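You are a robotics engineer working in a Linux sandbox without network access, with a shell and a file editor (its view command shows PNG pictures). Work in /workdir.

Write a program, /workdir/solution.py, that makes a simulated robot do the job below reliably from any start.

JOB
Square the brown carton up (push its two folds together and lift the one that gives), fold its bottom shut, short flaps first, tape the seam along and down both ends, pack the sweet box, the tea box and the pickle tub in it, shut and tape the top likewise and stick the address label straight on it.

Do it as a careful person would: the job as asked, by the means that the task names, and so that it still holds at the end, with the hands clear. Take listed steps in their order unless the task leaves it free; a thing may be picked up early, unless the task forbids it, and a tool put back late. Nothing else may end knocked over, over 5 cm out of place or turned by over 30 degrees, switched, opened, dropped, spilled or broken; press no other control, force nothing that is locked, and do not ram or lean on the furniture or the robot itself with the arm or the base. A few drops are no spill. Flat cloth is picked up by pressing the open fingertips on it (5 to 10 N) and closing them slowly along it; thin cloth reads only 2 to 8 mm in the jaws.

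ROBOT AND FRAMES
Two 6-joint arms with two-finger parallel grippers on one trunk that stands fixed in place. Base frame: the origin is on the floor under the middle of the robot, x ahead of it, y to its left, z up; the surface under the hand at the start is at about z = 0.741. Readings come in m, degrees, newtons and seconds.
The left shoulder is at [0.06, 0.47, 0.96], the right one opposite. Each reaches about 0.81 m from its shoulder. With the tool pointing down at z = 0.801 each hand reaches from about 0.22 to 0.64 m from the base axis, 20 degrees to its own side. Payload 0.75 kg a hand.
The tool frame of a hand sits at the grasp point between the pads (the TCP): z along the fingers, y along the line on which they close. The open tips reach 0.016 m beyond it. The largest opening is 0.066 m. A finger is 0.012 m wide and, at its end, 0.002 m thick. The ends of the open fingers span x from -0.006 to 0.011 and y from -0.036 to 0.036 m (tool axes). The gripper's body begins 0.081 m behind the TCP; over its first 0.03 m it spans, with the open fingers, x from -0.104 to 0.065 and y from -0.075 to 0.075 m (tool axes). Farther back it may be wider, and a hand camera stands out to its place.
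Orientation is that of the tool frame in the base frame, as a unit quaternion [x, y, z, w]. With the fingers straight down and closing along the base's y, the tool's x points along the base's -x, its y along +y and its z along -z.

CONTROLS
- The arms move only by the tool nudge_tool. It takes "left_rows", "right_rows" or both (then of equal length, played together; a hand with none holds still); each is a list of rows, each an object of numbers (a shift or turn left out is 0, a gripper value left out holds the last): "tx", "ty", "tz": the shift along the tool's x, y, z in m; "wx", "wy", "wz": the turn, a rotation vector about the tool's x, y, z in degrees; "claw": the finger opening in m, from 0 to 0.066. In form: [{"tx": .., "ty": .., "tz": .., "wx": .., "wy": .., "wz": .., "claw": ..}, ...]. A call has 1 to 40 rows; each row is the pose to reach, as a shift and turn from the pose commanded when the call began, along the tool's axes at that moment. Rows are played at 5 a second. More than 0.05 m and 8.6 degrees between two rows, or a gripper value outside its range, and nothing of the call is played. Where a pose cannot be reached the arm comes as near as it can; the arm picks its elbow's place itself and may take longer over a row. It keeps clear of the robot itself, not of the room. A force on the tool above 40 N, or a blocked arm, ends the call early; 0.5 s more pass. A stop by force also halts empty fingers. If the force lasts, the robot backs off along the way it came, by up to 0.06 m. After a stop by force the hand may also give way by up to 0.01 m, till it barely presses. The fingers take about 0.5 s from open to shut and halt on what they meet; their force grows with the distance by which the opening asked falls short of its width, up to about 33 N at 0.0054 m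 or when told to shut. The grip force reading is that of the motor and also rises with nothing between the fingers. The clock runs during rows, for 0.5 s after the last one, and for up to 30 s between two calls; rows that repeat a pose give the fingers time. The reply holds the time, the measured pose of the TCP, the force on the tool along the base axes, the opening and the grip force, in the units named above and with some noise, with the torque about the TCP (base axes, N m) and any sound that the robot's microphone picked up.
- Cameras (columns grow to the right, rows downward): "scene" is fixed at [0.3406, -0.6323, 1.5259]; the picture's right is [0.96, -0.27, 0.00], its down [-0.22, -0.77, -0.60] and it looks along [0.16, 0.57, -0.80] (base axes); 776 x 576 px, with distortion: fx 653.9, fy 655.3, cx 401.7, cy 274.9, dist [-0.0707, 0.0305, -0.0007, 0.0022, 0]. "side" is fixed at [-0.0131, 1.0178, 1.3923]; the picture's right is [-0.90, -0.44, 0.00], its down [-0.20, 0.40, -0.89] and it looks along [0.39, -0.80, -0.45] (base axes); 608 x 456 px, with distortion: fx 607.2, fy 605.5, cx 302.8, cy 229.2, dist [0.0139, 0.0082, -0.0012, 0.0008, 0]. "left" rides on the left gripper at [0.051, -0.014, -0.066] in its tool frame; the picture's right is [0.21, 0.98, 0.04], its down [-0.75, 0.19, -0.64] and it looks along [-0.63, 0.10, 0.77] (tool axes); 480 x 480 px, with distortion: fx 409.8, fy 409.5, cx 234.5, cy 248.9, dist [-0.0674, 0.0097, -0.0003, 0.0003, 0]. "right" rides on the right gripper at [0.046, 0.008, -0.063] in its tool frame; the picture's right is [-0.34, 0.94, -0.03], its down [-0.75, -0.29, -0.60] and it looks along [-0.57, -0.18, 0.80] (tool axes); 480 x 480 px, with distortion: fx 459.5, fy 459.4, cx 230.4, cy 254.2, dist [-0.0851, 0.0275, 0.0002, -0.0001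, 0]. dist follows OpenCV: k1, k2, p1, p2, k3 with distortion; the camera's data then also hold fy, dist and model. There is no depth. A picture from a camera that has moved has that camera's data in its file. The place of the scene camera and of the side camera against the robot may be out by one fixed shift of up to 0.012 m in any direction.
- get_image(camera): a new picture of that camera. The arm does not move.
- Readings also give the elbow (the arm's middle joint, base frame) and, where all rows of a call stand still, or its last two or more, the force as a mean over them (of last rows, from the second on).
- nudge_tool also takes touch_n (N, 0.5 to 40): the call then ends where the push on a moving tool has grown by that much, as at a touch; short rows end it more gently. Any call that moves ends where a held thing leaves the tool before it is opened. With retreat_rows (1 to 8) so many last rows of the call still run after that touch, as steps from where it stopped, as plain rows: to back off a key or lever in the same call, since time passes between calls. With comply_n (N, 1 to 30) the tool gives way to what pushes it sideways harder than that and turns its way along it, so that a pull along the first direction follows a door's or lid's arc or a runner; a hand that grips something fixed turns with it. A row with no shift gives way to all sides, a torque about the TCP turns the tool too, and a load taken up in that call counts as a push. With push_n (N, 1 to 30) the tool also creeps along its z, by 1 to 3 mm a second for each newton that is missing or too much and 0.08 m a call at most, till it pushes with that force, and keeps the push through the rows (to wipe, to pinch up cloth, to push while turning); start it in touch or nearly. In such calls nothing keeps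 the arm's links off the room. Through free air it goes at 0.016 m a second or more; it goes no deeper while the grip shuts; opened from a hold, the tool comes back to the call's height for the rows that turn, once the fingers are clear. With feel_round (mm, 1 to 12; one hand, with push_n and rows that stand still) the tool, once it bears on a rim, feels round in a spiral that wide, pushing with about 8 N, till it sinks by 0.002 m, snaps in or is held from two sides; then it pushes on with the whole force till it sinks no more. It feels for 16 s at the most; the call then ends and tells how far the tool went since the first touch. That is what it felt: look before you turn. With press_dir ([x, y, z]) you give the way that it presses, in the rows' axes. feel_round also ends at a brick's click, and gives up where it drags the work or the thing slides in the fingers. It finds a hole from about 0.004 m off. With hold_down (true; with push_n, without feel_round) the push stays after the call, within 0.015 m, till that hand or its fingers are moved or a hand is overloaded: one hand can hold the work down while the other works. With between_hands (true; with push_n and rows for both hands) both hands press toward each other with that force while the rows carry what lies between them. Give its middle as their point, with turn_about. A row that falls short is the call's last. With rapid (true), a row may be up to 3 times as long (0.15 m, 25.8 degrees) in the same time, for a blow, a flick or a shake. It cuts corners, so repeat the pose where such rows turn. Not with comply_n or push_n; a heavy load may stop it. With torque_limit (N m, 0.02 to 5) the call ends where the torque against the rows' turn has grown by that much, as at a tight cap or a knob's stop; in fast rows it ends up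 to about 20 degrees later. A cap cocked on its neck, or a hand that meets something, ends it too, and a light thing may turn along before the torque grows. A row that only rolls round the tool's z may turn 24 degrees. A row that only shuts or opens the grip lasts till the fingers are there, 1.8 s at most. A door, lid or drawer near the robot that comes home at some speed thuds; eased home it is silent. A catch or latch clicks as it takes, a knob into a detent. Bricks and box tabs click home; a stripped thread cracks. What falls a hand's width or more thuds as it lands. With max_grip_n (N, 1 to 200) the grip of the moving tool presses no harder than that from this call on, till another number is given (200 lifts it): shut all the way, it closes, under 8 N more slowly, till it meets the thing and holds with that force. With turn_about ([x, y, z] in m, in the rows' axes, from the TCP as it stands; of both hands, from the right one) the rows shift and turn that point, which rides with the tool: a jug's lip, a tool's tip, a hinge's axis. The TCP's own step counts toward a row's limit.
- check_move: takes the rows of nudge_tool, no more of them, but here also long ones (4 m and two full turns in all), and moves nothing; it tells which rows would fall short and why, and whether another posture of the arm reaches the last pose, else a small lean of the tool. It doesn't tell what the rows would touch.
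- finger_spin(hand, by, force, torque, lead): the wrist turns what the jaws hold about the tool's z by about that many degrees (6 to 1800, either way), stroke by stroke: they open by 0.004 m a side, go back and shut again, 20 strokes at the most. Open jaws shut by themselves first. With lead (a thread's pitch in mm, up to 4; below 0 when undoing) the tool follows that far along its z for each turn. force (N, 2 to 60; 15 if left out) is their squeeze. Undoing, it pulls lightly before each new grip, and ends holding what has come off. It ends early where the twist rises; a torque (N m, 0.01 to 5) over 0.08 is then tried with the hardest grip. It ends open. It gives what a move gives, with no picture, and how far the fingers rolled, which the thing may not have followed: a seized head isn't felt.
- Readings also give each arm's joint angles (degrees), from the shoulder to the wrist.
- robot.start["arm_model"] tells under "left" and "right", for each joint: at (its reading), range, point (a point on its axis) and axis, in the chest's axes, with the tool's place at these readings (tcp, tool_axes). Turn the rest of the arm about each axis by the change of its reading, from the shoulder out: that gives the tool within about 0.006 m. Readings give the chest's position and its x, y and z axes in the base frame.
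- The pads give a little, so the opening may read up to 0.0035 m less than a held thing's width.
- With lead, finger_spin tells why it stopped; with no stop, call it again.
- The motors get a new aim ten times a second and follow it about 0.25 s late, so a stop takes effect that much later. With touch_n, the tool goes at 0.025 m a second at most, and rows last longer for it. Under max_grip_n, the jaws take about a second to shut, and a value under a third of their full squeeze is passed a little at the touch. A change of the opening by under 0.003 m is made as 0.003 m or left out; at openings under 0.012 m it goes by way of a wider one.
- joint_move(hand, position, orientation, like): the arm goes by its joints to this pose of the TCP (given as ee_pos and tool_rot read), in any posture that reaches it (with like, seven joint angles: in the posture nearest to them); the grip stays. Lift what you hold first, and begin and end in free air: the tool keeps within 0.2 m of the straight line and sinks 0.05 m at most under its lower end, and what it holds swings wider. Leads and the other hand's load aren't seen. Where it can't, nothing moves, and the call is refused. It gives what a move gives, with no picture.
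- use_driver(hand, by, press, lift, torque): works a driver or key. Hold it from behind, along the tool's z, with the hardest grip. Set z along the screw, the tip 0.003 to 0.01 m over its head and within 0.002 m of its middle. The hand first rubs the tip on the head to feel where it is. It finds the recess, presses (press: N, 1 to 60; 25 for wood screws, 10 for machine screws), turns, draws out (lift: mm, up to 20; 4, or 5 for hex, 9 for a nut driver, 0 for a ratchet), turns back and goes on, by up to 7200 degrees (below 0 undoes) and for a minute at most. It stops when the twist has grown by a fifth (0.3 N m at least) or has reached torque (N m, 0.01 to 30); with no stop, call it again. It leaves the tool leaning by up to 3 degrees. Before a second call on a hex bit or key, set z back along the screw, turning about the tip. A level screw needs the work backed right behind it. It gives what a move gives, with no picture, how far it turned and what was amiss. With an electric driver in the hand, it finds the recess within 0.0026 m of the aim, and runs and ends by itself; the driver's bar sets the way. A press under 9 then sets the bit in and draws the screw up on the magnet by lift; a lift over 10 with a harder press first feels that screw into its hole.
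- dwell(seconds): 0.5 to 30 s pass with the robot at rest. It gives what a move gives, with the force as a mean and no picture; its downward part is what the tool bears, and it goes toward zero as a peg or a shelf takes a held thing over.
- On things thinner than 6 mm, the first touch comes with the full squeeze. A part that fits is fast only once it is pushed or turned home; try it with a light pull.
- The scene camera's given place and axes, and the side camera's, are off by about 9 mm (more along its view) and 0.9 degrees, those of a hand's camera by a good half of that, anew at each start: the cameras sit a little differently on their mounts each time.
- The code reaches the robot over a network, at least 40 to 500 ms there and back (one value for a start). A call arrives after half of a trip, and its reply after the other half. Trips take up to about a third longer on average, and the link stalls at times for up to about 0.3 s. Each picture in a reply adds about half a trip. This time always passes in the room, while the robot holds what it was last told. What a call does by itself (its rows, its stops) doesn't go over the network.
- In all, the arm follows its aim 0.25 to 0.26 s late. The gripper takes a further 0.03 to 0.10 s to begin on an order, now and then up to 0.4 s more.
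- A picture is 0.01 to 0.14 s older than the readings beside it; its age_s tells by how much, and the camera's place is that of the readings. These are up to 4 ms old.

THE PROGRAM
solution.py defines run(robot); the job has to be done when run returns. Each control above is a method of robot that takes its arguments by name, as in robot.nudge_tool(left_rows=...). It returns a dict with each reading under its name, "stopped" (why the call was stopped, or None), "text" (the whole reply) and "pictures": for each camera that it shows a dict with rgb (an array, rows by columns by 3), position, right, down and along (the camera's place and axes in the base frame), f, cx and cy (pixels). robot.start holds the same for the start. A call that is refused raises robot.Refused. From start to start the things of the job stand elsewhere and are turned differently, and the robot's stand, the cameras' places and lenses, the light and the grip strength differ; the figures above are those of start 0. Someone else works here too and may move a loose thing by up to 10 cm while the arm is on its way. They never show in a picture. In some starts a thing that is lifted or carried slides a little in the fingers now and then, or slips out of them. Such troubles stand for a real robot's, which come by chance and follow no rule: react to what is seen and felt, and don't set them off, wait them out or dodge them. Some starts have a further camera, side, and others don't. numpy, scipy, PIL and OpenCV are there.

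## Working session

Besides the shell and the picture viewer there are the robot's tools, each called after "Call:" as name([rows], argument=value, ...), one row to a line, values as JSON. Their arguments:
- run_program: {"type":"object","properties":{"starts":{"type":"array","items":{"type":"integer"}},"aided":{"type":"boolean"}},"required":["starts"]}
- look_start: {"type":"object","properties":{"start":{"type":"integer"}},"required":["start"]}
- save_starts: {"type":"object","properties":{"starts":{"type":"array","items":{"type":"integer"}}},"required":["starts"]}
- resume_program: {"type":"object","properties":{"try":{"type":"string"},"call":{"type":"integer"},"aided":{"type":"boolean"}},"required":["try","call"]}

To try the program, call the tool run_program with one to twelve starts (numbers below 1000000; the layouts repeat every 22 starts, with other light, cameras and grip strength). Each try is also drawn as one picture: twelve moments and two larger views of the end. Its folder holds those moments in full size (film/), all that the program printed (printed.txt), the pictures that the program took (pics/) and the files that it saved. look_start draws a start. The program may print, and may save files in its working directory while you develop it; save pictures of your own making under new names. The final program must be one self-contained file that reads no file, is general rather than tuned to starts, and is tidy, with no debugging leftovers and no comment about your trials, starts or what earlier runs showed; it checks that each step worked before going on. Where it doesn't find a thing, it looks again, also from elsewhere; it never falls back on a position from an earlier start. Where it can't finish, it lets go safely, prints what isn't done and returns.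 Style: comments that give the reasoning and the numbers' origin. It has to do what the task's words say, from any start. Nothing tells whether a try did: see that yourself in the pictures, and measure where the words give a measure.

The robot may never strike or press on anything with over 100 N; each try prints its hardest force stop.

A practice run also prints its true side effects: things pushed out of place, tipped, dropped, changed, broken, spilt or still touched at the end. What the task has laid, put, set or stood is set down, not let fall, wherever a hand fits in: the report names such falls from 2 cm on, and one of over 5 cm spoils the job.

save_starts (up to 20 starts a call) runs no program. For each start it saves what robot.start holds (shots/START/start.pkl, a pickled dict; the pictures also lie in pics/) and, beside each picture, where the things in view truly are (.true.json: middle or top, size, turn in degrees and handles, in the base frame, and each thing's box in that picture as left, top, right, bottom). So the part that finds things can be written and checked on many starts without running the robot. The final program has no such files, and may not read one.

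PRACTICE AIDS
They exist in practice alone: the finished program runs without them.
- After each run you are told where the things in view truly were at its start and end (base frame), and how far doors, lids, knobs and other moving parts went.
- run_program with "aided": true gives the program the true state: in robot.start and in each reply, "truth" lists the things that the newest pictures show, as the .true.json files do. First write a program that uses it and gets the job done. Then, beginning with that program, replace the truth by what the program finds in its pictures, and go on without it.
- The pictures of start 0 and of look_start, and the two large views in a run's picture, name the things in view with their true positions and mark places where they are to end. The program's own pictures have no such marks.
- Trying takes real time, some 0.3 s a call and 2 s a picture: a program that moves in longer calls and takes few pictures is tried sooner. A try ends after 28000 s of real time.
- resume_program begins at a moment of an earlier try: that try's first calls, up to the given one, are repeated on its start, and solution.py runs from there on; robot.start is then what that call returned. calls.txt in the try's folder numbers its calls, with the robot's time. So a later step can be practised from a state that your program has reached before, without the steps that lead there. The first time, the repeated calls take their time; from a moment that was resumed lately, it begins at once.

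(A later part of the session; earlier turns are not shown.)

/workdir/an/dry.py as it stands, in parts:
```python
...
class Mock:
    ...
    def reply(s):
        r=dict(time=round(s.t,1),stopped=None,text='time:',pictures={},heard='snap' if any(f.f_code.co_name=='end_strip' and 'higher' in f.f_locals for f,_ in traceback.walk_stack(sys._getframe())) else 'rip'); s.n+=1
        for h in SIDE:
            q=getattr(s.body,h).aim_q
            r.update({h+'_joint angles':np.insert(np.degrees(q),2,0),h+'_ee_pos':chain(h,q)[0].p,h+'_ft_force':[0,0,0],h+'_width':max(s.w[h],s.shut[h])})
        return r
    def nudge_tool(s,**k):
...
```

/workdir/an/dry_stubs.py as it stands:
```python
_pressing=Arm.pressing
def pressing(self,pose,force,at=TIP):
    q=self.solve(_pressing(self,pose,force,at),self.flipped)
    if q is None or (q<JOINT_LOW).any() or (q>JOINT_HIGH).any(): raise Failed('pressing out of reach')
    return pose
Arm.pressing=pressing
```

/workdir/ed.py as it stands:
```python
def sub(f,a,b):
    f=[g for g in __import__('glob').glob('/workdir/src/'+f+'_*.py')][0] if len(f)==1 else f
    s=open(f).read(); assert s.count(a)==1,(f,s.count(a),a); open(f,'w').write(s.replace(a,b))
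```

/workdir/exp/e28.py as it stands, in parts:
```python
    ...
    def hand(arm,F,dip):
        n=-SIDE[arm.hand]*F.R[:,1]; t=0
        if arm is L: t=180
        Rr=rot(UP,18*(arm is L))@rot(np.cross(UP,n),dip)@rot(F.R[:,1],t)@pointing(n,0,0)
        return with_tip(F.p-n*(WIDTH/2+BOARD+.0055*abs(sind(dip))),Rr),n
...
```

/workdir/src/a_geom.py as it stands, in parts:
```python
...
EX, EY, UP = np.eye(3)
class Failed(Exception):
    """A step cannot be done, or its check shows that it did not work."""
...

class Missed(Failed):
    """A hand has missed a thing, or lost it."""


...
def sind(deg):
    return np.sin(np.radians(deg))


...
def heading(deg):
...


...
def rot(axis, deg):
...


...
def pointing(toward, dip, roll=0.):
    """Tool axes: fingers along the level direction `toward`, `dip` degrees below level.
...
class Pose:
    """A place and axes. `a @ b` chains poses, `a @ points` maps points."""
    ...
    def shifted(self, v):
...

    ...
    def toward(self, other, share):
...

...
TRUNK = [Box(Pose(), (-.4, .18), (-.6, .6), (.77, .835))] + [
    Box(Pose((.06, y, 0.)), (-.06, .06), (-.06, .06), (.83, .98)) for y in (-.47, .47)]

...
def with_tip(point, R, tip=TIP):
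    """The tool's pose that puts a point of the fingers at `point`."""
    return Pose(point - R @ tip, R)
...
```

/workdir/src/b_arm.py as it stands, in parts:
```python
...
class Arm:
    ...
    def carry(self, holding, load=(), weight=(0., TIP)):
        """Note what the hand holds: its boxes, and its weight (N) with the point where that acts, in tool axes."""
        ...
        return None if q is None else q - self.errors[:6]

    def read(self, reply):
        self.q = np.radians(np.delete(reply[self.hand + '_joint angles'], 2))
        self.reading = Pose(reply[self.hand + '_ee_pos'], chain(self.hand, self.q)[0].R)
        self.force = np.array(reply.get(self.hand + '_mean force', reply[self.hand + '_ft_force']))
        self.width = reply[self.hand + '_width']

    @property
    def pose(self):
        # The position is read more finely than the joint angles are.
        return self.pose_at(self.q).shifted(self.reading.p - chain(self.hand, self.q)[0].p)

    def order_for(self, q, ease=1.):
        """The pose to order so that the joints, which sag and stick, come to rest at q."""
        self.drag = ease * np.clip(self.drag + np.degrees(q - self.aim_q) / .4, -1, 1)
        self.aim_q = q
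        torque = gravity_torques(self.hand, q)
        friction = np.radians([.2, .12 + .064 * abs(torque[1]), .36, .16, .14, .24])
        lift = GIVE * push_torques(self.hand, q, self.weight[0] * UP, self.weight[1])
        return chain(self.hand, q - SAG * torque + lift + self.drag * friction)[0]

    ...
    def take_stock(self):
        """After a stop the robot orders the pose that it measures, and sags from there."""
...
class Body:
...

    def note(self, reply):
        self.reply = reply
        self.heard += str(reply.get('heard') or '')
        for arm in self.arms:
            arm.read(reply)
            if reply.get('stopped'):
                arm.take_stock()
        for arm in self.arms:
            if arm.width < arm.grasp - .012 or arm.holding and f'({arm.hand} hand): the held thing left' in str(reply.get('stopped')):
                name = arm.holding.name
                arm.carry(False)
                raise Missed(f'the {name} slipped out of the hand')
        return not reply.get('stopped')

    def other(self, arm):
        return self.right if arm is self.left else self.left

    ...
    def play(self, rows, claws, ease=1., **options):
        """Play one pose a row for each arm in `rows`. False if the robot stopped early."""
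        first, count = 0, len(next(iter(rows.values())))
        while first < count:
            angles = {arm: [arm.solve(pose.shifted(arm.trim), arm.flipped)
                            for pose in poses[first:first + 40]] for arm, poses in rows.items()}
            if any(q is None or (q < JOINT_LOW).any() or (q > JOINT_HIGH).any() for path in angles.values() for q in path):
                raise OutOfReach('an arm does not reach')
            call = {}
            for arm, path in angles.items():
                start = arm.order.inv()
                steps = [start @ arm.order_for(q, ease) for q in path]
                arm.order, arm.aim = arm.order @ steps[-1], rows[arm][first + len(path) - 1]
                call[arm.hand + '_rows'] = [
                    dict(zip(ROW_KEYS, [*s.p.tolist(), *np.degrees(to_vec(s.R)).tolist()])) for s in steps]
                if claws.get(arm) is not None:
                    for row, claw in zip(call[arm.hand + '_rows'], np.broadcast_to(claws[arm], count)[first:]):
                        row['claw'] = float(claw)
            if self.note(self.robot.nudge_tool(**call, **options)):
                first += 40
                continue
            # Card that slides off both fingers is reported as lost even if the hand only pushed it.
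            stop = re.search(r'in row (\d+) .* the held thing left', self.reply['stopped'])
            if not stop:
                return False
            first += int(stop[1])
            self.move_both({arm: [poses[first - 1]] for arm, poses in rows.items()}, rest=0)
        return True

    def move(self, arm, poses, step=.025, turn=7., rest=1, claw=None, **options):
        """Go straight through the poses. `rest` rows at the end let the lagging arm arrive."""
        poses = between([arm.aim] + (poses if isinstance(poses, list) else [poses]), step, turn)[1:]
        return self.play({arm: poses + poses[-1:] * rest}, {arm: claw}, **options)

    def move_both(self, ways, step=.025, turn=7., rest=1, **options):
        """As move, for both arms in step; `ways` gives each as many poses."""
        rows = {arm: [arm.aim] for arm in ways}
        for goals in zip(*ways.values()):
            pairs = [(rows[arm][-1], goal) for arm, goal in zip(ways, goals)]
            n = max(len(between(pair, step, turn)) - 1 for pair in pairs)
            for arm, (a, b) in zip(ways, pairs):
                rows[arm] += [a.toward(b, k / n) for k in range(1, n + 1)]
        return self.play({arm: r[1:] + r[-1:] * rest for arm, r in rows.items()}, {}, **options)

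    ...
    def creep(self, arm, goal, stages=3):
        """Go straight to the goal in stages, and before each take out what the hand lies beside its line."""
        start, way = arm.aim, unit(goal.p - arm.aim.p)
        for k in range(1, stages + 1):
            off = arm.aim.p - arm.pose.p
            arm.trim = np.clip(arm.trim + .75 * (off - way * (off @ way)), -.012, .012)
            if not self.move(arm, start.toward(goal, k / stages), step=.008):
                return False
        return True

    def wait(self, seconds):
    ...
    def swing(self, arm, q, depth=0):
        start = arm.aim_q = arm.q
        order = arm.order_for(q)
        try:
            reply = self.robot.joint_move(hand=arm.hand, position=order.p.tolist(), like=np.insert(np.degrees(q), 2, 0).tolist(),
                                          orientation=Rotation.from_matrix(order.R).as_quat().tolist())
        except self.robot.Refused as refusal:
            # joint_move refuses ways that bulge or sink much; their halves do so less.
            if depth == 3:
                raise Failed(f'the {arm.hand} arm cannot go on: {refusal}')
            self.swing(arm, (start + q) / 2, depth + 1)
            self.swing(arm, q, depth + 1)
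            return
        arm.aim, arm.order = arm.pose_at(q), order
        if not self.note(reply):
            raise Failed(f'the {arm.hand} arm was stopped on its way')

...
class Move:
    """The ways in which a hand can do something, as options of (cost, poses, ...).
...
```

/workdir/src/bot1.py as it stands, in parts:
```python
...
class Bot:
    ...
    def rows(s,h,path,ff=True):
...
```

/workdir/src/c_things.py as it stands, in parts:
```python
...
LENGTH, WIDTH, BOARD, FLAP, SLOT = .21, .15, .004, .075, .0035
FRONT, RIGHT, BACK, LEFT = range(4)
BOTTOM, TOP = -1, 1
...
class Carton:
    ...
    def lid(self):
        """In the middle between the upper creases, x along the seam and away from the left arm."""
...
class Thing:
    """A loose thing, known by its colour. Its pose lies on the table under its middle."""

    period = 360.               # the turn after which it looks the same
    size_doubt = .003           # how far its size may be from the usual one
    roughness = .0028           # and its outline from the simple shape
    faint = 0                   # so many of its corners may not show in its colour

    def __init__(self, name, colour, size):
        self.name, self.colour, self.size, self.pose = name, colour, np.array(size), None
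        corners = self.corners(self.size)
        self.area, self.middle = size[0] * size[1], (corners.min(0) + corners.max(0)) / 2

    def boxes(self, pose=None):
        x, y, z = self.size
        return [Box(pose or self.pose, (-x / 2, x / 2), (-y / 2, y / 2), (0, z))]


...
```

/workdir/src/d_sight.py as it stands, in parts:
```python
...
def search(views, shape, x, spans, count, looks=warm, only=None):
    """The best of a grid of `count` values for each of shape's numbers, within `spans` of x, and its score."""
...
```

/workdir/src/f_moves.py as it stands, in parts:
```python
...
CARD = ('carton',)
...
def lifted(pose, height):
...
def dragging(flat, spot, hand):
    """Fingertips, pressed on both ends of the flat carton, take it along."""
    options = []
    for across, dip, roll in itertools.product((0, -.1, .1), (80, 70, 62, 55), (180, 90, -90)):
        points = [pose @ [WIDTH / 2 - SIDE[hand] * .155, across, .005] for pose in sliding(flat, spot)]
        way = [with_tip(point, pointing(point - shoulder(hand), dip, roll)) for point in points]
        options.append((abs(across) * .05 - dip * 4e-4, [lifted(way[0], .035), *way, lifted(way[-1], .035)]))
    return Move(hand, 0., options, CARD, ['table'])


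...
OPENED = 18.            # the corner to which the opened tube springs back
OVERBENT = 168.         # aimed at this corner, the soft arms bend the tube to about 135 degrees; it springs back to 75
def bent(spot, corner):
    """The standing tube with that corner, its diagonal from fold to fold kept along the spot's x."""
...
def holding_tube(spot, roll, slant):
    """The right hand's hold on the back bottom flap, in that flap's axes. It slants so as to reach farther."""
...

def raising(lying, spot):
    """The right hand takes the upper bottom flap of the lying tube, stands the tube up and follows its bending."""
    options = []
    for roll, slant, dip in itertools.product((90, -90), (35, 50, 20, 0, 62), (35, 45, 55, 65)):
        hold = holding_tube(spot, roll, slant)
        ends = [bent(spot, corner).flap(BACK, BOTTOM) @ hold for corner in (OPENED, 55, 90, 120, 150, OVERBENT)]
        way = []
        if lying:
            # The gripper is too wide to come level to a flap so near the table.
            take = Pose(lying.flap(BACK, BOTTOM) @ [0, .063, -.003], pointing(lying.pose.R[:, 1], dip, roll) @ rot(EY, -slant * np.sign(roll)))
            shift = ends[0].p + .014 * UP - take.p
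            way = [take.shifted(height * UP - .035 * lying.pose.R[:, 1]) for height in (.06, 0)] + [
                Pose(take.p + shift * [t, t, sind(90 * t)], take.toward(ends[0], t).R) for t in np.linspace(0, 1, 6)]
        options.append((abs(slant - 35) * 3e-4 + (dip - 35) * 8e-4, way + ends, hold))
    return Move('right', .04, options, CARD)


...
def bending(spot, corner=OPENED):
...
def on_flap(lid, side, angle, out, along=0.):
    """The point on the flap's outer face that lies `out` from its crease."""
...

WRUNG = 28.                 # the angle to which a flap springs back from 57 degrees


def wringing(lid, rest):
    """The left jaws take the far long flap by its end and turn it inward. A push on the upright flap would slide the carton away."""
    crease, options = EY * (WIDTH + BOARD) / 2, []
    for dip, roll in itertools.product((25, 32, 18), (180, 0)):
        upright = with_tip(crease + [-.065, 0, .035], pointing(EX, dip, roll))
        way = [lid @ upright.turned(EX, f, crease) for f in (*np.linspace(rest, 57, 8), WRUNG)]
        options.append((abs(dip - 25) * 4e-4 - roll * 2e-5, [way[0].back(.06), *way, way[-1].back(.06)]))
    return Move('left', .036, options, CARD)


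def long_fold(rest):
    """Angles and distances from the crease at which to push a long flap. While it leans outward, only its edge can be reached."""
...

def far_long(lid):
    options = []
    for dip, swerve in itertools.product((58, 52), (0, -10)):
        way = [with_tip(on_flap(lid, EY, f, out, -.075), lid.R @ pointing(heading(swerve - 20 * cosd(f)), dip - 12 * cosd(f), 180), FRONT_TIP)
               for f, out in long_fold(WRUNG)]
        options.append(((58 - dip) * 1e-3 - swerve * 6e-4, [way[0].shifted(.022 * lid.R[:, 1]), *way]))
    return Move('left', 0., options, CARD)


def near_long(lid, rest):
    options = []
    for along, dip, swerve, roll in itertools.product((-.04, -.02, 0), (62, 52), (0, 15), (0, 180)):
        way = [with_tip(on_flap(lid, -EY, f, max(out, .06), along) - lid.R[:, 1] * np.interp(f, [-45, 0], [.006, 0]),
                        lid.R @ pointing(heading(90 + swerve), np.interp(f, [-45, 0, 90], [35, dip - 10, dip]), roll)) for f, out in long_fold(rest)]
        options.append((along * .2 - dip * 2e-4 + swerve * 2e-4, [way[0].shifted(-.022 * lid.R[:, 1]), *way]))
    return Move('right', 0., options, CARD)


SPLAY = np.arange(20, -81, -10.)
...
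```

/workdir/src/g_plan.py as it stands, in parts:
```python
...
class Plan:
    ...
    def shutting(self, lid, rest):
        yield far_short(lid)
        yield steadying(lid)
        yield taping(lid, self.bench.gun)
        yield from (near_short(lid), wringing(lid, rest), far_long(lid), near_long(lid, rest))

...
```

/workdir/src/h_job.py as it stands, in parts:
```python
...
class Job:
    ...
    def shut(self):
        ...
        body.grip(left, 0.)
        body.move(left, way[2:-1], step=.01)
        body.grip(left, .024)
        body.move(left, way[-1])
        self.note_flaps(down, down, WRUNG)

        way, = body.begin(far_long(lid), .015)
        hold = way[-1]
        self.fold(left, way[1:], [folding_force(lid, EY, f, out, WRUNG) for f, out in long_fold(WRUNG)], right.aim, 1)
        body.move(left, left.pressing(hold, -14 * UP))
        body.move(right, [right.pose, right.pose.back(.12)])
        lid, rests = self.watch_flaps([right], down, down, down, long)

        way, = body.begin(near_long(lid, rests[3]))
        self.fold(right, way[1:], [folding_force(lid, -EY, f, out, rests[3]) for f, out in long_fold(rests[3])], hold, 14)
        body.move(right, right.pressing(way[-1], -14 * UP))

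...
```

```bash
cd /workdir && cat src/d_sight.py; grep -l "out of reach" runs/0[5-7]*/log.txt | head -20; grep -h "out of reach" runs/0[67]*/log.txt | cut -c1-220 | head
```

```text
# ======================================================================== seeing

def told_pose(picture):
    return Pose(picture['position'], axes_zx(picture['along'], np.array(picture['right'])))


class View:
    """A picture, with the camera that took it. The camera's true pose follows the calibration as that improves."""

    def __init__(self, picture, body, arm=None):
        self.rgb, self.body, self.arm = picture['rgb'], body, arm
        self.told, self.q = told_pose(picture), arm and arm.q
        self.focal = np.array([picture['f'], picture.get('fy', picture['f'])])
        self.centre, self.dist = np.array([picture['cx'], picture['cy']]), picture.get('dist', np.zeros(5))
        self.size = np.array(self.rgb.shape[1::-1])
        # Logarithms: brightness, red against green, green against blue. Shade changes only the first.
        r, g, b = cv2.split(np.log(cv2.GaussianBlur(self.rgb.astype(np.float32), (0, 0), .6) + 6))
        self.tones = np.dstack([(r + g + b) / 3, r - g, g - b])
        # Of its own arm, a hand's camera sees the fingers and what they carry.
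        self.robot = Solids(TRUNK + [b for a in body.arms for b in a.boxes()[len(BODY) * (a is arm):]])
        self.place()

    def place(self):
        errors = self.arm.errors[12:] if self.arm else self.body.scene_errors
        self.pose = self.told @ Pose(errors[:3], from_vec(errors[3:]))
        if self.arm:
            self.pose = self.arm.pose_at(self.q) @ chain(self.arm.hand, self.q)[0].inv() @ self.pose

    def pixels(self, points):
        """Where the points appear. Those far outside the picture are put just outside it."""
        local = (points - self.pose.p) @ self.pose.R
        x, y = (np.clip(local[..., k] / np.maximum(local[..., 2], 1e-4), -1, 1) for k in (0, 1))
        k1, k2, p1, p2, _ = self.dist
        r = x * x + y * y
        scale = 1 + r * (k1 + r * k2) + 2 * (p1 * y + p2 * x)
        return np.stack([x * scale + p2 * r, y * scale + p1 * r], -1) * self.focal + self.centre

    def ground(self, pixels, height):
        """The points at that height which appear at the pixels."""
        flat = cv2.undistortPoints(((pixels - self.centre) / self.focal).reshape(-1, 1, 2), np.eye(3), np.array(self.dist))
        rays = np.column_stack([flat[:, 0], np.ones(len(flat))]) @ self.pose.R.T
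        return self.pose.p + rays * ((height - self.pose.p[2]) / np.minimum(rays[:, 2:], -.05))

    def tones_at(self, pixels):
        flat = pixels.reshape(len(pixels), -1, 2).astype(np.float32)
        tones = cv2.remap(self.tones, flat, None, cv2.INTER_LINEAR, borderMode=cv2.BORDER_CONSTANT, borderValue=(np.nan,) * 3)
        return tones.reshape(*pixels.shape[:-1], 3)

    def sees(self, points, boxes=(), margin=.003):
        """Whether each point lies in the picture, hidden neither by the robot nor by the boxes."""
        at = self.pixels(points)
        seen = ((at > 4) & (at < self.size - 5)).all(1) & ~self.robot.hide(self.pose.p, points, margin)
        return seen & ~Solids(boxes).hide(self.pose.p, points, -.0003) if len(boxes) else seen


def warm(tones):
    """Card, tape and wood, as against the robot, the floor and paper."""
    return (tones[..., 1] + tones[..., 2] > .18) & (tones[..., 1] > -.15) & (tones[..., 2] > .02)


def pale(tones):
    return (np.abs(tones[..., 1:]).max(-1) < .22) & (tones[..., 0] > 4.4)


@lru_cache(maxsize=None)
def rim(half_x, half_y):
    """A rectangle's edges in pieces of about 2 cm, each as its start, its end and a point 1 mm inside."""
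    corners = np.array([(1, 1, 0), (-1, 1, 0), (-1, -1, 0), (1, -1, 0)]) * [half_x, half_y, 0]
    pieces = []
    for a, b in zip(corners, np.roll(corners, -1, 0)):
        n = max(1, round(norm(b - a) / .022))
        pieces += [a + np.outer(k + np.array([.1, .9, .5]), b - a) / n + np.outer([0, 0, .001], np.cross(UP, unit(b - a)))
                   for k in range(n)]
    return np.array(pieces)


class Edges:
    """The pieces of edge that a view should show of some plates, and how much each shift of a
    piece across itself, by up to `reach` pixels, looks like the end of an even face."""

    def __init__(self, view, plates, reach, looks=warm, only=None):
        self.view, self.reach = view, reach
        local, index = [np.zeros((0, 3, 3))], []
        for k in range(len(plates)) if only is None else only:
            facing = unit(view.pose.p - plates[k].pose.p) @ plates[k].pose.R[:, 2]
            if abs(facing) > .12:
                local.append(rim(*plates[k].half[:2].round(4)) + UP * np.sign(facing) * plates[k].half[2])
                index += [k] * len(local[-1])
        self.local, self.index = np.concatenate(local), np.array(index, int)
        if index:
            start, end, inside = self.points(plates).transpose(1, 0, 2)
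            # Where the face runs on into the next plate, as over an unbent crease, there is no edge to see.
            seen = view.sees(inside, plates) & (np.abs(Solids(plates).distance(2.5 * (start + end) - 4 * inside)) > .0005)
            self.local, self.index = self.local[seen], self.index[seen]
        start, end, inside = view.pixels(self.points(plates)).transpose(1, 0, 2)
        self.middle, normal = (start + end) / 2, (end - start)[:, ::-1] * [1, -1]
        normal *= np.sign(((self.middle - inside) * normal).sum(1, keepdims=True))
        self.normal = normal / (np.linalg.norm(normal, axis=1, keepdims=True) + 1e-9)
        self.evidence = np.zeros((0, 2 * reach + 1), np.float32)
        if len(start):
            along = start[:, None] + np.linspace(0, 1, 7)[:, None] * (end - start)[:, None]
            profile = view.tones_at(along[:, :, None] + np.arange(-reach - 7, reach + 2)[:, None] * self.normal[:, None, None]).mean(1)
            at = {k: profile[:, 7 + k:8 + k + 2 * reach] for k in range(-7, 2)}
            step, uneven = (np.linalg.norm(d * [1, 3, 2], axis=2)
                            for d in (at[1] - at[-1], (at[-2] + at[-3]) / 2 - (at[-5] + at[-6] + at[-7]) / 3))
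            # Asking for an even inside passes over the wood's grain and the far side of the board's cut edge.
            self.evidence = np.nan_to_num(np.log1p(step / .03) * np.exp(-(uneven / (.06 + .2 * step)) ** 2)
                                          * looks(at[-3])).astype(np.float32)

    def points(self, plates):
        R, p = np.array([b.pose.R for b in plates]), np.array([b.pose.p for b in plates])
        return self.local @ R[self.index].transpose(0, 2, 1) + p[self.index, None]

    def shifts(self, plates):
        return ((self.view.pixels(self.points(plates)[:, :2]).mean(1) - self.middle) * self.normal).sum(1)

    def match(self):
        """Each piece's best shift, to a fraction of a pixel, and a weight for it."""
        k = np.clip(self.evidence.argmax(1), 1, 2 * self.reach - 1)
        a, b, c = (self.evidence[np.arange(len(k)), k + d] for d in (-1, 0, 1))
        self.found = k - self.reach + np.clip(.5 * (a - c) / np.minimum(a - 2 * b + c, -1e-6), -.5, .5)
        self.weight = np.clip(b - GRAIN, 0, 1) * (b >= a) * (b >= c)
        return self

    def misses(self, plates):
        return (self.shifts(plates) - self.found) * self.weight

    def hits(self, plates):
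        return (self.weight > .25) & (np.abs(self.shifts(plates) - self.found) < 1.3)

    def share(self, plates):
        return self.hits(plates).sum() / (len(self.found) + 8)


GRAIN = .6          # the evidence that a picture's grain gives by itself


def search(views, shape, x, spans, count, looks=warm, only=None):
    """The best of a grid of `count` values for each of shape's numbers, within `spans` of x, and its score."""
    x, spans = np.array(x, float), np.array(spans, float)
    steps = np.diag(spans)[spans > 0]
    grid = np.array(list(itertools.product(np.linspace(-1, 1, count), repeat=len(steps))), np.float32)
    scores = -1e-3 * (grid ** 2).sum(1)
    for view in views:
        edges = Edges(view, shape(x), 1, looks, only)
        if len(edges.index):
            slopes = np.array([edges.shifts(shape(x + .1 * step)) * 10 for step in steps], np.float32)
            edges = Edges(view, shape(x), int(min(np.abs(slopes).sum(0).max(), 110)) + 1, looks, only)
            slack = int(np.median(np.linalg.norm(slopes, axis=0)) / (count - 1) + 1.5)
            evidence = np.maximum(cv2.dilate(edges.evidence, np.ones((1, 2 * slack + 1))), GRAIN) - GRAIN
            shifts = np.clip((grid @ slopes + edges.reach + .5).astype(int), 0, 2 * edges.reach)
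            scores += np.minimum(evidence, 1.5)[np.arange(len(evidence)), shifts].sum(1)
    return x + grid[scores.argmax()] @ steps, float(scores.max())


def scan(views, shape, seeds, spans, looks=warm):
    """The best place among those within `spans` of any seed."""
    def best(places, spans, keep):
        return sorted((search(views, shape, x, spans, 9, looks) for x in places), key=lambda found: -found[1])[:keep]

    return best([x for x, _ in best(seeds, spans, 8)], .35 * np.array(spans), 1)[0][0]


def around(x, spans, counts):
    """A grid of seeds about x, so spaced that their spans overlap a little."""
    return x + 1.8 * np.array(spans) * list(itertools.product(*(np.arange(n) - (n - 1) / 2 for n in counts)))


def polish(views, shape, x, spans, looks=warm, only=None, reaches=(7, 4, 2)):
    """Fit shape's numbers to the nearest edges. Gives them, the share of the pieces that were found, and the pieces."""
    x, spans = np.array(x, float), np.array(spans, float)
    steps = np.diag(spans)[spans > 0]
    for reach in reaches:
        plates = shape(x)
        edges = [Edges(view, plates, reach, looks, only).match() for view in views]

        def misses(change):
            moved = shape(x + change @ steps)
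            return np.concatenate([e.misses(moved) for e in edges] + [change * 2])

        x = x + least_squares(misses, np.zeros(len(steps)), loss='cauchy', f_scale=reach / 3, max_nfev=8).x @ steps
    plates = shape(x)
    found = np.concatenate([e.hits(plates) for e in edges])
    return x, float(found.sum() / (len(found) + 8)), edges


BEARINGS = np.array([heading(a)[:2] for a in range(0, 360, 12)])


def fit_outline(sightings, corners, faint, x, doubt, blinds):
    """Fit x so that corners(x) fill the convex outline of the pixels in each (view, pixels).

    The thing may be larger where its first `faint` corners lie, and where the picture's border, the robot or
    one of the boxes `blinds` may cut the outline. Gives x, and for each outline its usual miss (m) and its uncut share.
    """
    x, doubt, measures = np.array(x, float), np.array(doubt), []
    first = corners(x)
    for view, pixels in sightings:
        reach = pixels @ BEARINGS.T
        beyond = view.ground(pixels[reach.argmax(0)] + 3 * BEARINGS, first[:, 2].mean())
        measures.append((view, reach.max(0) + .5, view.sees(beyond, blinds), norm(first.mean(0) - view.pose.p) / view.focal[0]))

    def misses(change):
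        points, parts = corners(x + change * doubt), []
        for view, reach, whole, _ in measures:
            over = view.pixels(points) @ BEARINGS.T - reach
            parts.append(np.minimum(over.max(0), 0) + whole * (.9 * np.maximum(over[faint:].max(0), 0) + .1 * np.maximum(over.max(0), 0)))
        return np.concatenate(parts + [3 * change])

    change = np.zeros(len(x))
    for scale in (10, 1.5):
        change = least_squares(misses, change, bounds=(-3, 3), loss='cauchy' if scale < 2 else 'soft_l1', f_scale=scale, max_nfev=25).x
    whole = np.array([m[2] for m in measures])
    metres = np.abs(misses(change)[:-len(x)]).reshape(whole.shape) * [m[3:] for m in measures]
    return x + change * doubt, (np.minimum(metres, .006).sum(1) + .004) / ((metres > 0).sum(1) + 1), whole.mean(1)


CARD_TONE = np.array([0, .19, .27])         # the carton's colour against white paper


class Sight:
    """Takes pictures, and picks out colours in them."""

    def __init__(self, body):
        self.body = body
        self.casts = {}         # each camera's colour cast
        self.wood = 0.          # the yellowest that the table gets
        self.mounts = {arm: arm.reading.inv() @ told_pose(body.reply['pictures'][arm.hand]) for arm in body.arms}

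    def picture(self, arm=None):
        name = arm.hand if arm else 'scene'
        if arm:
            # A picture is older than its readings, so the arm has to have stood still for a moment.
            self.body.wait(.5)
        return View(self.body.robot.get_image(camera=name)['pictures'][name], self.body, arm)

    def overview(self):
        """A list with a picture by the scene camera, if that could be calibrated."""
        return [self.picture()] if None in self.casts else []

    def look(self, arm, target, distance, swerve=0., dip=60., roll=None):
        """A picture of `target` by the hand's camera, as nearly as the arm can from the given side.

        swerve: how far the view's heading departs from that of the arm; roll: 180 has the camera under the hand.
        """
        body, side, options = self.body, SIDE[arm.hand], []
        rolls = [(abs(d) * 5e-5, roll + d) for d in (0, -20, 20)] if roll is not None else [(0, r) for r in range(45, 360, 45)]
        for turn, lower, (cost, r) in itertools.product((0, -15, 15, -30, 30), (0, 8, 16, 24, 32, -8), rolls):
            along = heading(azimuth(target - shoulder(arm.hand)) + side * (swerve + turn))
            along = along * cosd(dip - lower) - UP * sind(dip - lower)
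            # The fingers fill the picture's lower corners, so the target is put above its middle.
            R = axes_zx(along, np.cross(along, UP)) @ rot(UP, side * r) @ rot(EX, -6)
            options.append((cost + abs(turn) * 1e-4 + abs(lower) * 1.5e-4, [Pose(target - along * distance, R) @ self.mounts[arm].inv()]))
        body.begin(Move(arm.hand, OPEN, options, load=arm.load, least=.015))
        arm.idle = True
        return self.picture(arm)

    def learn_colours(self, views, card, wood):
        """From points that lie on the carton and on the bare table."""
        def tones(view, points):
            return view.tones_at(view.pixels(points))[view.sees(points)]

        for arm in {view.arm for view in views}:
            seen = np.concatenate([tones(view, card) for view in views if view.arm is arm])
            self.casts[arm] = (np.median([*seen, CARD_TONE], axis=0) - CARD_TONE) * [0, 1, 1]
        self.wood = np.percentile(np.concatenate([tones(view, wood) - self.casts[view.arm] for view in views])[:, 2], 96)

    def coloured(self, view, colour, bar):
        """A mask of the pixels that have this colour. Glare pales things and they tint what is near, so there are two bars, 0 and 1."""
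        light, red, yellow = cv2.split(cv2.GaussianBlur(view.tones, (0, 0), .7) - np.float32(self.casts.get(view.arm, 0)))
        lit = light > 3.2
        if colour == 'green':
            return lit & (.15 * yellow - red > (.12, .28)[bar]) & (yellow > .06)
        if colour == 'pink':
            return lit & (red - yellow > (.3, .12)[bar]) & (red > .1) & (red < .78)
        if colour == 'red':
            return lit & (red - .25 * yellow > (.55, .42)[bar])
        # The exposure follows the scene, so brightness is judged against that of wood and card.
        table = warm(view.tones)
        light = light - (np.percentile(light[table], 70) if table.mean() > .02 else 4.9)
        if colour == 'white':
            return (np.maximum(np.abs(red) / .13, np.abs(yellow) / .16) < (1, 1.4)[bar]) & (light > (-.1, .15)[bar])
        # Yellow; where the lamp glares on it, it is nearly white.
        return lit & (red > -.03) & (red < .17 + .2 * yellow) & (np.maximum(yellow - self.wood, 0) / .14 + np.maximum(light, 0) / .33 > (1, 1.8)[bar])

    def patches(self, view, colour, bar, height):
        """For each patch of that colour: its outline in pixels, and the middle and area that it has if it lies at that height."""
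        mask = cv2.morphologyEx(self.coloured(view, colour, bar).astype(np.uint8), cv2.MORPH_CLOSE, np.ones((3, 3)))
        mask = cv2.morphologyEx(mask, cv2.MORPH_OPEN, np.ones((3, 3)))
        for contour in filter(lambda c: cv2.contourArea(c) > 60, cv2.findContours(mask, cv2.RETR_EXTERNAL, cv2.CHAIN_APPROX_NONE)[0]):
            # The dark fingers can take on any colour.
            contour = contour[~view.robot.hide(view.pose.p, view.ground(contour[:, 0].astype(float), height), -.001)]
            if len(contour) > 20:
                pixels = cv2.convexHull(contour)[:, 0].astype(float)
                shape = cv2.moments(view.ground(pixels, height)[:, :2].astype(np.float32) * 1e3)
                if shape['m00'] > 0:
                    yield pixels, np.array([shape['m10'], shape['m01']]) / shape['m00'] / 1e3, shape['m00'] / 1e6
runs/070_start24/log.txt
TEXT 180 ["right hand out of reach, approached as far as the arm can: row 2 (row 2: the arm would meet the robot's body; short by 0.019 m and 0.0 degrees)"]
```

```bash
cd /workdir && cat ed.py; grep -h -A3 -E "^-- (spreading|shutting the top)" runs/070_start{29,31,34,5}/log.txt | grep track | sed -E 's/.*corner [0-9]+ flaps (\[[^]]*\]).*flaps/\1/' | paste -sd' '; cat an/dry.py | head -70; cat sm.sh lg.sh dryall.sh
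```

```text
def sub(f,a,b):
    f=[g for g in __import__('glob').glob('/workdir/src/'+f+'_*.py')][0] if len(f)==1 else f
    s=open(f).read(); assert s.count(a)==1,(f,s.count(a),a); open(f,'w').write(s.replace(a,b))
[-46,-44] [-45,-44] [2,-4,-45,-43] [1,-1,-45,-44] [-45,-47] [nan,-44] [-42] [-44] [-43,-45] [-43,-45] [2,-3,-42,-44] [0,-1,-43,-45] [-40,-50] [nan,-45] [-43] [-45] [-44,-46] [-44,-44] [4,-4,-44,-44] [0,-1,-44,-44] [-42,-53] [nan,-44] [-44] [-44] [-46,-46] [-46,-46] [1,-4,-46,-46] [-0,-1,-46,-46] [-39,-49] [nan,-46] [-46] [-46]
"""kinematic dry run of the whole job on layouts, perception stubbed: ./py an/dry.py 0 1 2"""
import dev
from dev import *
from an.bench import bench
import traceback

class Mock:
    class Refused(Exception): pass
    def __init__(s):
        s.start=shot(0); s.q={h:np.radians(np.delete(s.start[h+'_joint angles'],2)) for h in SIDE}; s.w={h:OPEN for h in SIDE}; s.t=1; s.n=0; s.shut={h:0 for h in SIDE}
    def reply(s):
        r=dict(time=round(s.t,1),stopped=None,text='time:',pictures={},heard='snap' if any(f.f_code.co_name=='end_strip' and 'higher' in f.f_locals for f,_ in traceback.walk_stack(sys._getframe())) else 'rip'); s.n+=1
        for h in SIDE:
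            q=getattr(s.body,h).aim_q
            r.update({h+'_joint angles':np.insert(np.degrees(q),2,0),h+'_ee_pos':chain(h,q)[0].p,h+'_ft_force':[0,0,0],h+'_width':max(s.w[h],s.shut[h])})
        return r
    def nudge_tool(s,**k):
        for h in SIDE:
            o=last=chain(h,s.q[h])[0]
            for r in k.get(h+'_rows',[]):
                v=np.array([r[x] for x in ROW_KEYS]); p=o@Pose(v[:3],from_vec(np.radians(v[3:])))
                if 'claw' in r:
                    s.w[h]=r['claw']; s.shut[h]=0
                    if r['claw']==0:
                        f=sys._getframe()
                        while f.f_code.co_name in('nudge_tool','play','move','grip'): f=f.f_back
                        n=f.f_code.co_name; s.shut[h]=f.f_locals['width'] if n=='grasp' else 0 if n in('begin','shut') else .0034
                assert norm(p.p-last.p)<.05 and p.angle_to(last)<8.6,('row too long',norm(p.p-last.p),p.angle_to(last)); last=p
                q=inverse(h,p,s.q[h][4]<0); s.q[h]=s.q[h] if q is None else q
        s.t+=.8+.2*len(k.get('left_rows') or k['right_rows']); return s.reply()
    def joint_move(s,hand,position,orientation,like):
        s.q[hand]=inverse(hand,Pose(position,Rotation.from_quat(orientation).as_matrix()),like[5]<0); s.t+=2.5; return s.reply()
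    def dwell(s,seconds): s.t+=seconds; return s.reply()
def track(self,views,shift=.015,corners=None,flaps=None):
    last=self.carton; c=last.at(last.pose,(84 if corners==(12,92) else np.mean(corners)) if corners else None)
    if corners and corners[0]>30: c.pose=c.pose.shifted(level(last.middle-c.middle))
    c.flaps.update({k:v[0] for k,v in (flaps or {}).items()})
    return self.enter_carton(c)
Bench.track=track; Sight.picture=lambda *a:None; _t=Bench.taped
def taped(s):
    with suppress(AttributeError): _t(s)
    return True
Bench.taped=taped; Bench.confirm=lambda *a:True; Bench.spot=lambda *a:True; Bench.survey=lambda s:None; Sight.picture=lambda *a:None; Sight.overview=lambda *a:[]
exec(open('/workdir/an/dry_stubs.py').read())
def dry(k):
    b,B=bench(k); R=b.robot=Mock(); R.body=b; job=Job.__new__(Job); job.body=b; job.bench=B; job.left,job.right=b.arms; job.plan=Plan(B)
    out=[]; t0=time.time(); f=f'/tmp/plan{k}.pkl'
    try:
        for j,(name,step) in enumerate(job.steps()):
            t=R.t
            if j==1 and '-c' in sys.argv and os.path.exists(f):
                job.plan.__dict__.update(unp(f))
            else: step()
            if j==1: pickle.dump({a:v for a,v in job.plan.__dict__.items() if a not in('bench','body','swept')},open(f,'wb'))
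            out.append(f'{R.t-t:.0f}')
        print(k,'OK',' '.join(f'{n} {I([*s.p[:2]*1e3,azimuth(s.R[:,0])])}' for n,s in vars(job.plan).items() if isinstance(s,Pose)),f'| t={R.t:.0f} n={R.n} cpu={time.time()-t0:.0f}',flush=True)
    except Exception as e:
        tb=[x for x in traceback.extract_tb(e.__traceback__)][1:]; L=dev._src.split('\n')
        print(k,'FAIL',j,name,repr(e),'>'.join(x.name for x in tb if x.name in Job.__dict__),[L[x.lineno-1].strip()[:110] for x in tb if x.filename=='src' and x.name in Job.__dict__][-1:] if isinstance(e,Failed) else L[tb[-1].lineno-1],flush=True)
    return job
if __name__=='__main__':
    for k in [int(a) for a in sys.argv[1:] if a[0]!='-']: dry(k)
# sh sm.sh RUN [n]: summary: notable lines + last n lines of failed starts
for d in $(ls -d runs/$1* | sort -V); do echo "# $d $(grep '^--' $d/log.txt | tail -1)"; grep "^PRINT\|^WHY\|^EXC\|snap, \|stopped\|thud\|crack\|False" $d/log.txt | sed 's/; the commanded pose.*//; s/(the readings are from after the stop)//' | cut -c1-${2:-230}; done
# sh lg.sh RUN [n] : last n lines of each start's log
for d in $(ls -d runs/$1* | sort -V); do echo "# $d"; grep -v "^== CK\|^real\|^REFUSED joint\|heard: rip[, rip]*.]" $d/log.txt | tail -${2:-5} | cut -c1-${3:-210}; done
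# sh dryall.sh "flags" layouts...
F=$1; shift; rm -f /tmp/dry_*.txt
echo $@ | tr ' ' '\n' | xargs -P2 -I{} sh -c "./py an/dry.py {} $F > /tmp/dry_{}.txt 2>&1"
for k in $@; do cat /tmp/dry_$k.txt | cut -c1-230; done
```

```bash
cd /workdir && cp -r src src_v11 && cat > /tmp/e1.py <<'EOF'
from ed import sub
# ---- geometry, body
sub('a','''class Missed(Failed):''','''class Stopped(Failed):
    """The robot has ended a move early."""


class Missed(Failed):''')
sub('a',"(-.06, .06), (-.06, .06), (.83, .98))","(-.06, .08), (-.07, .07), (.83, .98))")
sub('b','''    def note(self, reply):
        self.reply = reply
        self.heard += str(reply.get('heard') or '')
        for arm in self.arms:
            arm.read(reply)
            if reply.get('stopped'):
                arm.take_stock()
        for arm in self.arms:
            if arm.width < arm.grasp - .012 or arm.holding and f'({arm.hand} hand): the held thing left' in str(reply.get('stopped')):
                name = arm.holding.name
                arm.carry(False)
                raise Missed(f'the {name} slipped out of the hand')
        return not reply.get('stopped')
''','''    def note(self, reply):
        """Take in a reply. Gives why the call fell short, if it did."""
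        self.reply = reply
        self.heard += str(reply.get('heard') or '')
        stop = str(reply.get('stopped') or ''.join(key for key in reply if 'out of reach' in key))
        for arm in self.arms:
            arm.read(reply)
            if stop:
                arm.take_stock()
        for arm in self.arms:
            if arm.width < arm.grasp - .012 or arm.holding and f'({arm.hand} hand): the held thing left' in stop:
                name = arm.holding.name
                arm.carry(False)
                raise Missed(f'the {name} slipped out of the hand')
        return stop
''')
sub('b','''        """Play one pose a row for each arm in `rows`. False if the robot stopped early."""''','''        """Play one pose a row for each arm in `rows`."""''')
sub('b','''            if self.note(self.robot.nudge_tool(**call, **options)):
                first += 40
                continue
            # Card that slides off both fingers is reported as lost even if the hand only pushed it.
            stop = re.search(r'in row (\\d+) .* the held thing left', self.reply['stopped'])
            if not stop:
                return False
            first += int(stop[1])
            self.move_both({arm: [poses[first - 1]] for arm, poses in rows.items()}, rest=0)
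        return True
''','''            stop = self.note(self.robot.nudge_tool(**call, **options))
            # Card that slides off both fingers is reported as lost even if the hand only pushed it.
            if slid := re.search(r'in row (\\d+) .* the held thing left', stop):
                first += int(slid[1])
                self.move_both({arm: [poses[first - 1]] for arm, poses in rows.items()}, rest=0)
            elif stop:
                raise Stopped(f'a move was stopped: {stop}')
            else:
                first += 40
''')
sub('b',"        return self.play({arm: poses + poses[-1:] * rest}","        self.play({arm: poses + poses[-1:] * rest}")
sub('b',"        return self.play({arm: r[1:] + r[-1:] * rest","        self.play({arm: r[1:] + r[-1:] * rest")
sub('b','''            if not self.move(arm, start.toward(goal, k / stages), step=.008):
                return False
        return True
''','''            self.move(arm, start.toward(goal, k / stages), step=.008)
''')
sub('b','''        if not self.note(reply):
            raise Failed(f'the {arm.hand} arm was stopped on its way')''','''        if self.note(reply):
            raise Stopped(f'the {arm.hand} arm was stopped on its way')''')
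# ---- things
sub('c','''    @property
    def upper(self):''','''    @property
    def stands(self):
        return abs(self.pose.R[2, 1]) > .5

    @property
    def upper(self):''')
sub('c','''    faint = 0                   # so many of its corners may not show in its colour
''','''    faint = 0                   # so many of its corners may not show in its colour
    home = None                 # once it is taken: where it lay, and the hand's way to lay it there and leave
''')
# ---- moves
sub('f','''[lifted(way[0], .035), *way, lifted(way[-1], .035)]))
    return Move(hand, 0., options, CARD, ['table'])''','''[lifted(way[0], over), *way, lifted(way[-1], over)]))
    return Move(hand, 0., options, CARD, ['table'])''')
sub('f','''take it along."""
    options = []''','''take it along."""
    options, over = [], .03 + WIDTH * sind(flat.corner)''')
sub('f','''def raising(lying, spot):
    """The right hand takes the upper bottom flap of the lying tube, stands the tube up and follows its bending."""
    options = []
    for roll, slant, dip in itertools.product((90, -90), (35, 50, 20, 0, 62), (35, 45, 55, 65)):
        hold = holding_tube(spot, roll, slant)
        ends = [bent(spot, corner).flap(BACK, BOTTOM) @ hold for corner in (OPENED, 55, 90, 120, 150, OVERBENT)]
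        way = []
        if lying:
            # The gripper is too wide to come level to a flap so near the table.
            take = Pose(lying.flap(BACK, BOTTOM) @ [0, .063, -.003], pointing(lying.pose.R[:, 1], dip, roll) @ rot(EY, -slant * np.sign(roll)))
            shift = ends[0].p + .014 * UP - take.p
            way = [take.shifted(height * UP - .035 * lying.pose.R[:, 1]) for height in (.06, 0)] + [
''','''def raising(tube, spot, first=OPENED):
    """The right hand takes the tube by its back bottom flap, stands it on the spot and follows its bending from the corner `first` on."""
    options = []
    for roll, slant, dip in itertools.product((90, -90), (35, 50, 20, 0, 62), (35, 45, 55, 65)):
        hold = holding_tube(spot, roll, slant)
        ends = [bent(spot, corner).flap(BACK, BOTTOM) @ hold for corner in np.linspace(first, OVERBENT, 6)]
        way = []
        if tube:
            flap = tube.flap(BACK, BOTTOM)
            # The gripper is too wide to come level to a flap so near the table as that of the lying tube.
            take = flap @ hold if tube.stands else Pose(flap @ [0, .063, -.003], pointing(tube.pose.R[:, 1], dip, roll) @ rot(EY, -slant * np.sign(roll)))
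            shift = ends[0].p + .014 * UP - take.p
            way = [take.shifted(height * UP - .035 * tube.pose.R[:, 1]) for height in (.06, 0)] + [
''')
sub('f','''WRUNG = 28.                 # the angle to which a flap springs back from 57 degrees


def wringing''','''def wrung(rest):
    """The angle to which a flap that stood at `rest` springs back when it has been wrung."""
    return np.interp(rest, [-45, 0, 35], [5, 20, 35])


def wringing''')
sub('f',"(*np.linspace(rest, 57, 8), WRUNG)]","(*np.linspace(rest, 57, 8), wrung(rest) + 8)]")
sub('f',"def far_long(lid):","def far_long(lid, rest):")
sub('f',"for f, out in long_fold(WRUNG)]","for f, out in long_fold(rest)]")
sub('f','''def near_long(lid, rest):
    options = []
    for along, dip, swerve, roll in itertools.product((-.04, -.02, 0), (62, 52), (0, 15), (0, 180)):
        way = [with_tip(on_flap(lid, -EY, f, max(out, .06), along) - lid.R[:, 1] * np.interp(f, [-45, 0], [.006, 0]),
                        lid.R @ pointing(heading(90 + swerve), np.interp(f, [-45, 0, 90], [35, dip - 10, dip]), roll)) for f, out in long_fold(rest)]
        options.append((along * .2 - dip * 2e-4 + swerve * 2e-4, [way[0].shifted(-.022 * lid.R[:, 1]), *way]))
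''','''def near_long(lid, rest):
    """The hand swerves as the flap goes down, so that its rail passes that of the left hand."""
    options = []
    for along, dip, swerve in itertools.product((-.035, -.015), (55, 49, 60), (26, 14)):
        way = [with_tip(on_flap(lid, -EY, f, max(out, .06), along) - lid.R[:, 1] * np.interp(f, [-45, 0], [.006, 0]),
                        lid.R @ pointing(heading(90 + np.interp(f, [-20, 70], [0, swerve])), np.interp(f, [-45, 0, 90], [35, dip - 8, dip])))
               for f, out in long_fold(rest)]
        options.append((along * .2 + abs(dip - 55) * 2e-4 - swerve * 3e-4, [way[0].shifted(-.022 * lid.R[:, 1]), *way]))
''')
sub('g',"far_long(lid), near_long","far_long(lid, wrung(rest)), near_long")
EOF
./py /tmp/e1.py; cat an/dry_stubs.py; grep -h "taped" runs/070_start11/log.txt | cut -c1-400; cat dev.py | head -40
```

```text
_pressing=Arm.pressing
def pressing(self,pose,force,at=TIP):
    q=self.solve(_pressing(self,pose,force,at),self.flipped)
    if q is None or (q<JOINT_LOW).any() or (q>JOINT_HIGH).any(): raise Failed('pressing out of reach')
    return pose
Arm.pressing=pressing
taped 393 False [6,6,6,6,6,6,6,6,5,5,5,5,5] [7,7,8,8,8,8,8,8,7,7,7,6,5] | [8,8,8,8] | [0,0,1,1] |
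taped 447 False [6,6,6,6,6,6,6,5,5,5,5,5,5] [7,7,7,8,8,8,7,8,7,7,7,6,5] | [8,8,8,8] | [0,0,1,1] |
taped 502 False [6,6,6,6,6,6,6,6,5,5,5,5,5] [7,7,8,8,8,8,8,8,7,7,7,6,5] | [8,8,8,8] | [0,0,1,1] |
taped 557 False [6,6,6,6,6,6,6,6,5,5,5,5,5] [7,7,8,8,8,8,7,7,7,7,7,6,5] | [8,8,8,8] | [0,0,1,1] |
"""from dev import * : loads the sources into this namespace (offline analysis)"""
import sys,glob,os
_src=''.join(open(f).read() for f in sorted(glob.glob('/workdir/src/[a-z]_*.py'))+['/workdir/src/dbg.py'])
_cwd=os.getcwd(); os.makedirs('/tmp/mock',exist_ok=True); os.chdir('/tmp/mock'); exec(compile(_src,'src','exec')); os.chdir(_cwd)
def ck(run,n):
    g=glob.glob(f'/workdir/runs/{run}'+('' if run[-1]=='/' else '*')+f'/ck/{n}.pkl'); assert n>0
    return unp(g[0]) if g else ck(run,n-1)
def runlog(run): return pickle.load(open(glob.glob(f'/workdir/runs/{run}'+('' if run[-1]=='/' else '*')+'/log.pkl')[0],'rb'))
say=print
import json
def truth(n):
    T={}
    for f in glob.glob(f'/workdir/shots/{n}/pics/*.true.json'):
        for t in json.load(open(f))['things']: T[t['name']]=t
    return T
def shot(n): return pickle.load(open(f'/workdir/shots/{n}/start.pkl','rb'))
LAY=pickle.load(open('/workdir/an/lay.pkl','rb'))
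class Rb:
    def __init__(s,start): s.start=start
def views_of(run,upto=10**9):
    """body and the Views of a run"""
    L=runlog(run); b=Body(Rb(L[0]['reply'])); V=[]
    for e in L[1:upto]:
        if e['kind']=='get_image':
            (c,p),=e['reply']['pictures'].items(); v=View(p,b,getattr(b,c,None)); v.n=e['n']; v.truth={t['name']:t for t in e['reply'].get('truth') or []}; V.append(v)
        else: b.note(e['reply'])
    return b,V
def shot_view(n):
    s=shot(n); b=Body(Rb(s)); return b,View(s['pictures']['scene'],b)
def mont(ims,cols,w,name='/workdir/v/a.png'):
    ims=[cv2.resize(i,(w,int(w*i.shape[0]/i.shape[1])),interpolation=cv2.INTER_AREA) for i in ims]; h=max(i.shape[0] for i in ims)
    ims=[np.pad(i,((0,h-i.shape[0]),(0,0),(0,0))) for i in ims]; ims+=[ims[0]*0]*(-len(ims)%cols)
    cv2.imwrite(name,np.vstack([np.hstack(ims[i:i+cols]) for i in range(0,len(ims),cols)])[...,::-1])
np.set_printoptions(precision=2,suppress=True,linewidth=200)
def job_view(run,n,L=None):
    """the Job as it was before picture n, and that picture's View"""
    L=L or {e['n']:e for e in runlog(run)}; m=n
    while not glob.glob(f'/workdir/runs/{run}'+('' if run[-1]=='/' else '*')+f'/ck/{m}.pkl'):
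        m-=1; assert m>0
    job=ck(run,m)[2]; (c,p),=L[n]['reply']['pictures'].items(); v=View(p,job.body,getattr(job.body,c,None)); v.truth={t['name']:t for t in L[n]['reply'].get('truth') or []}
```

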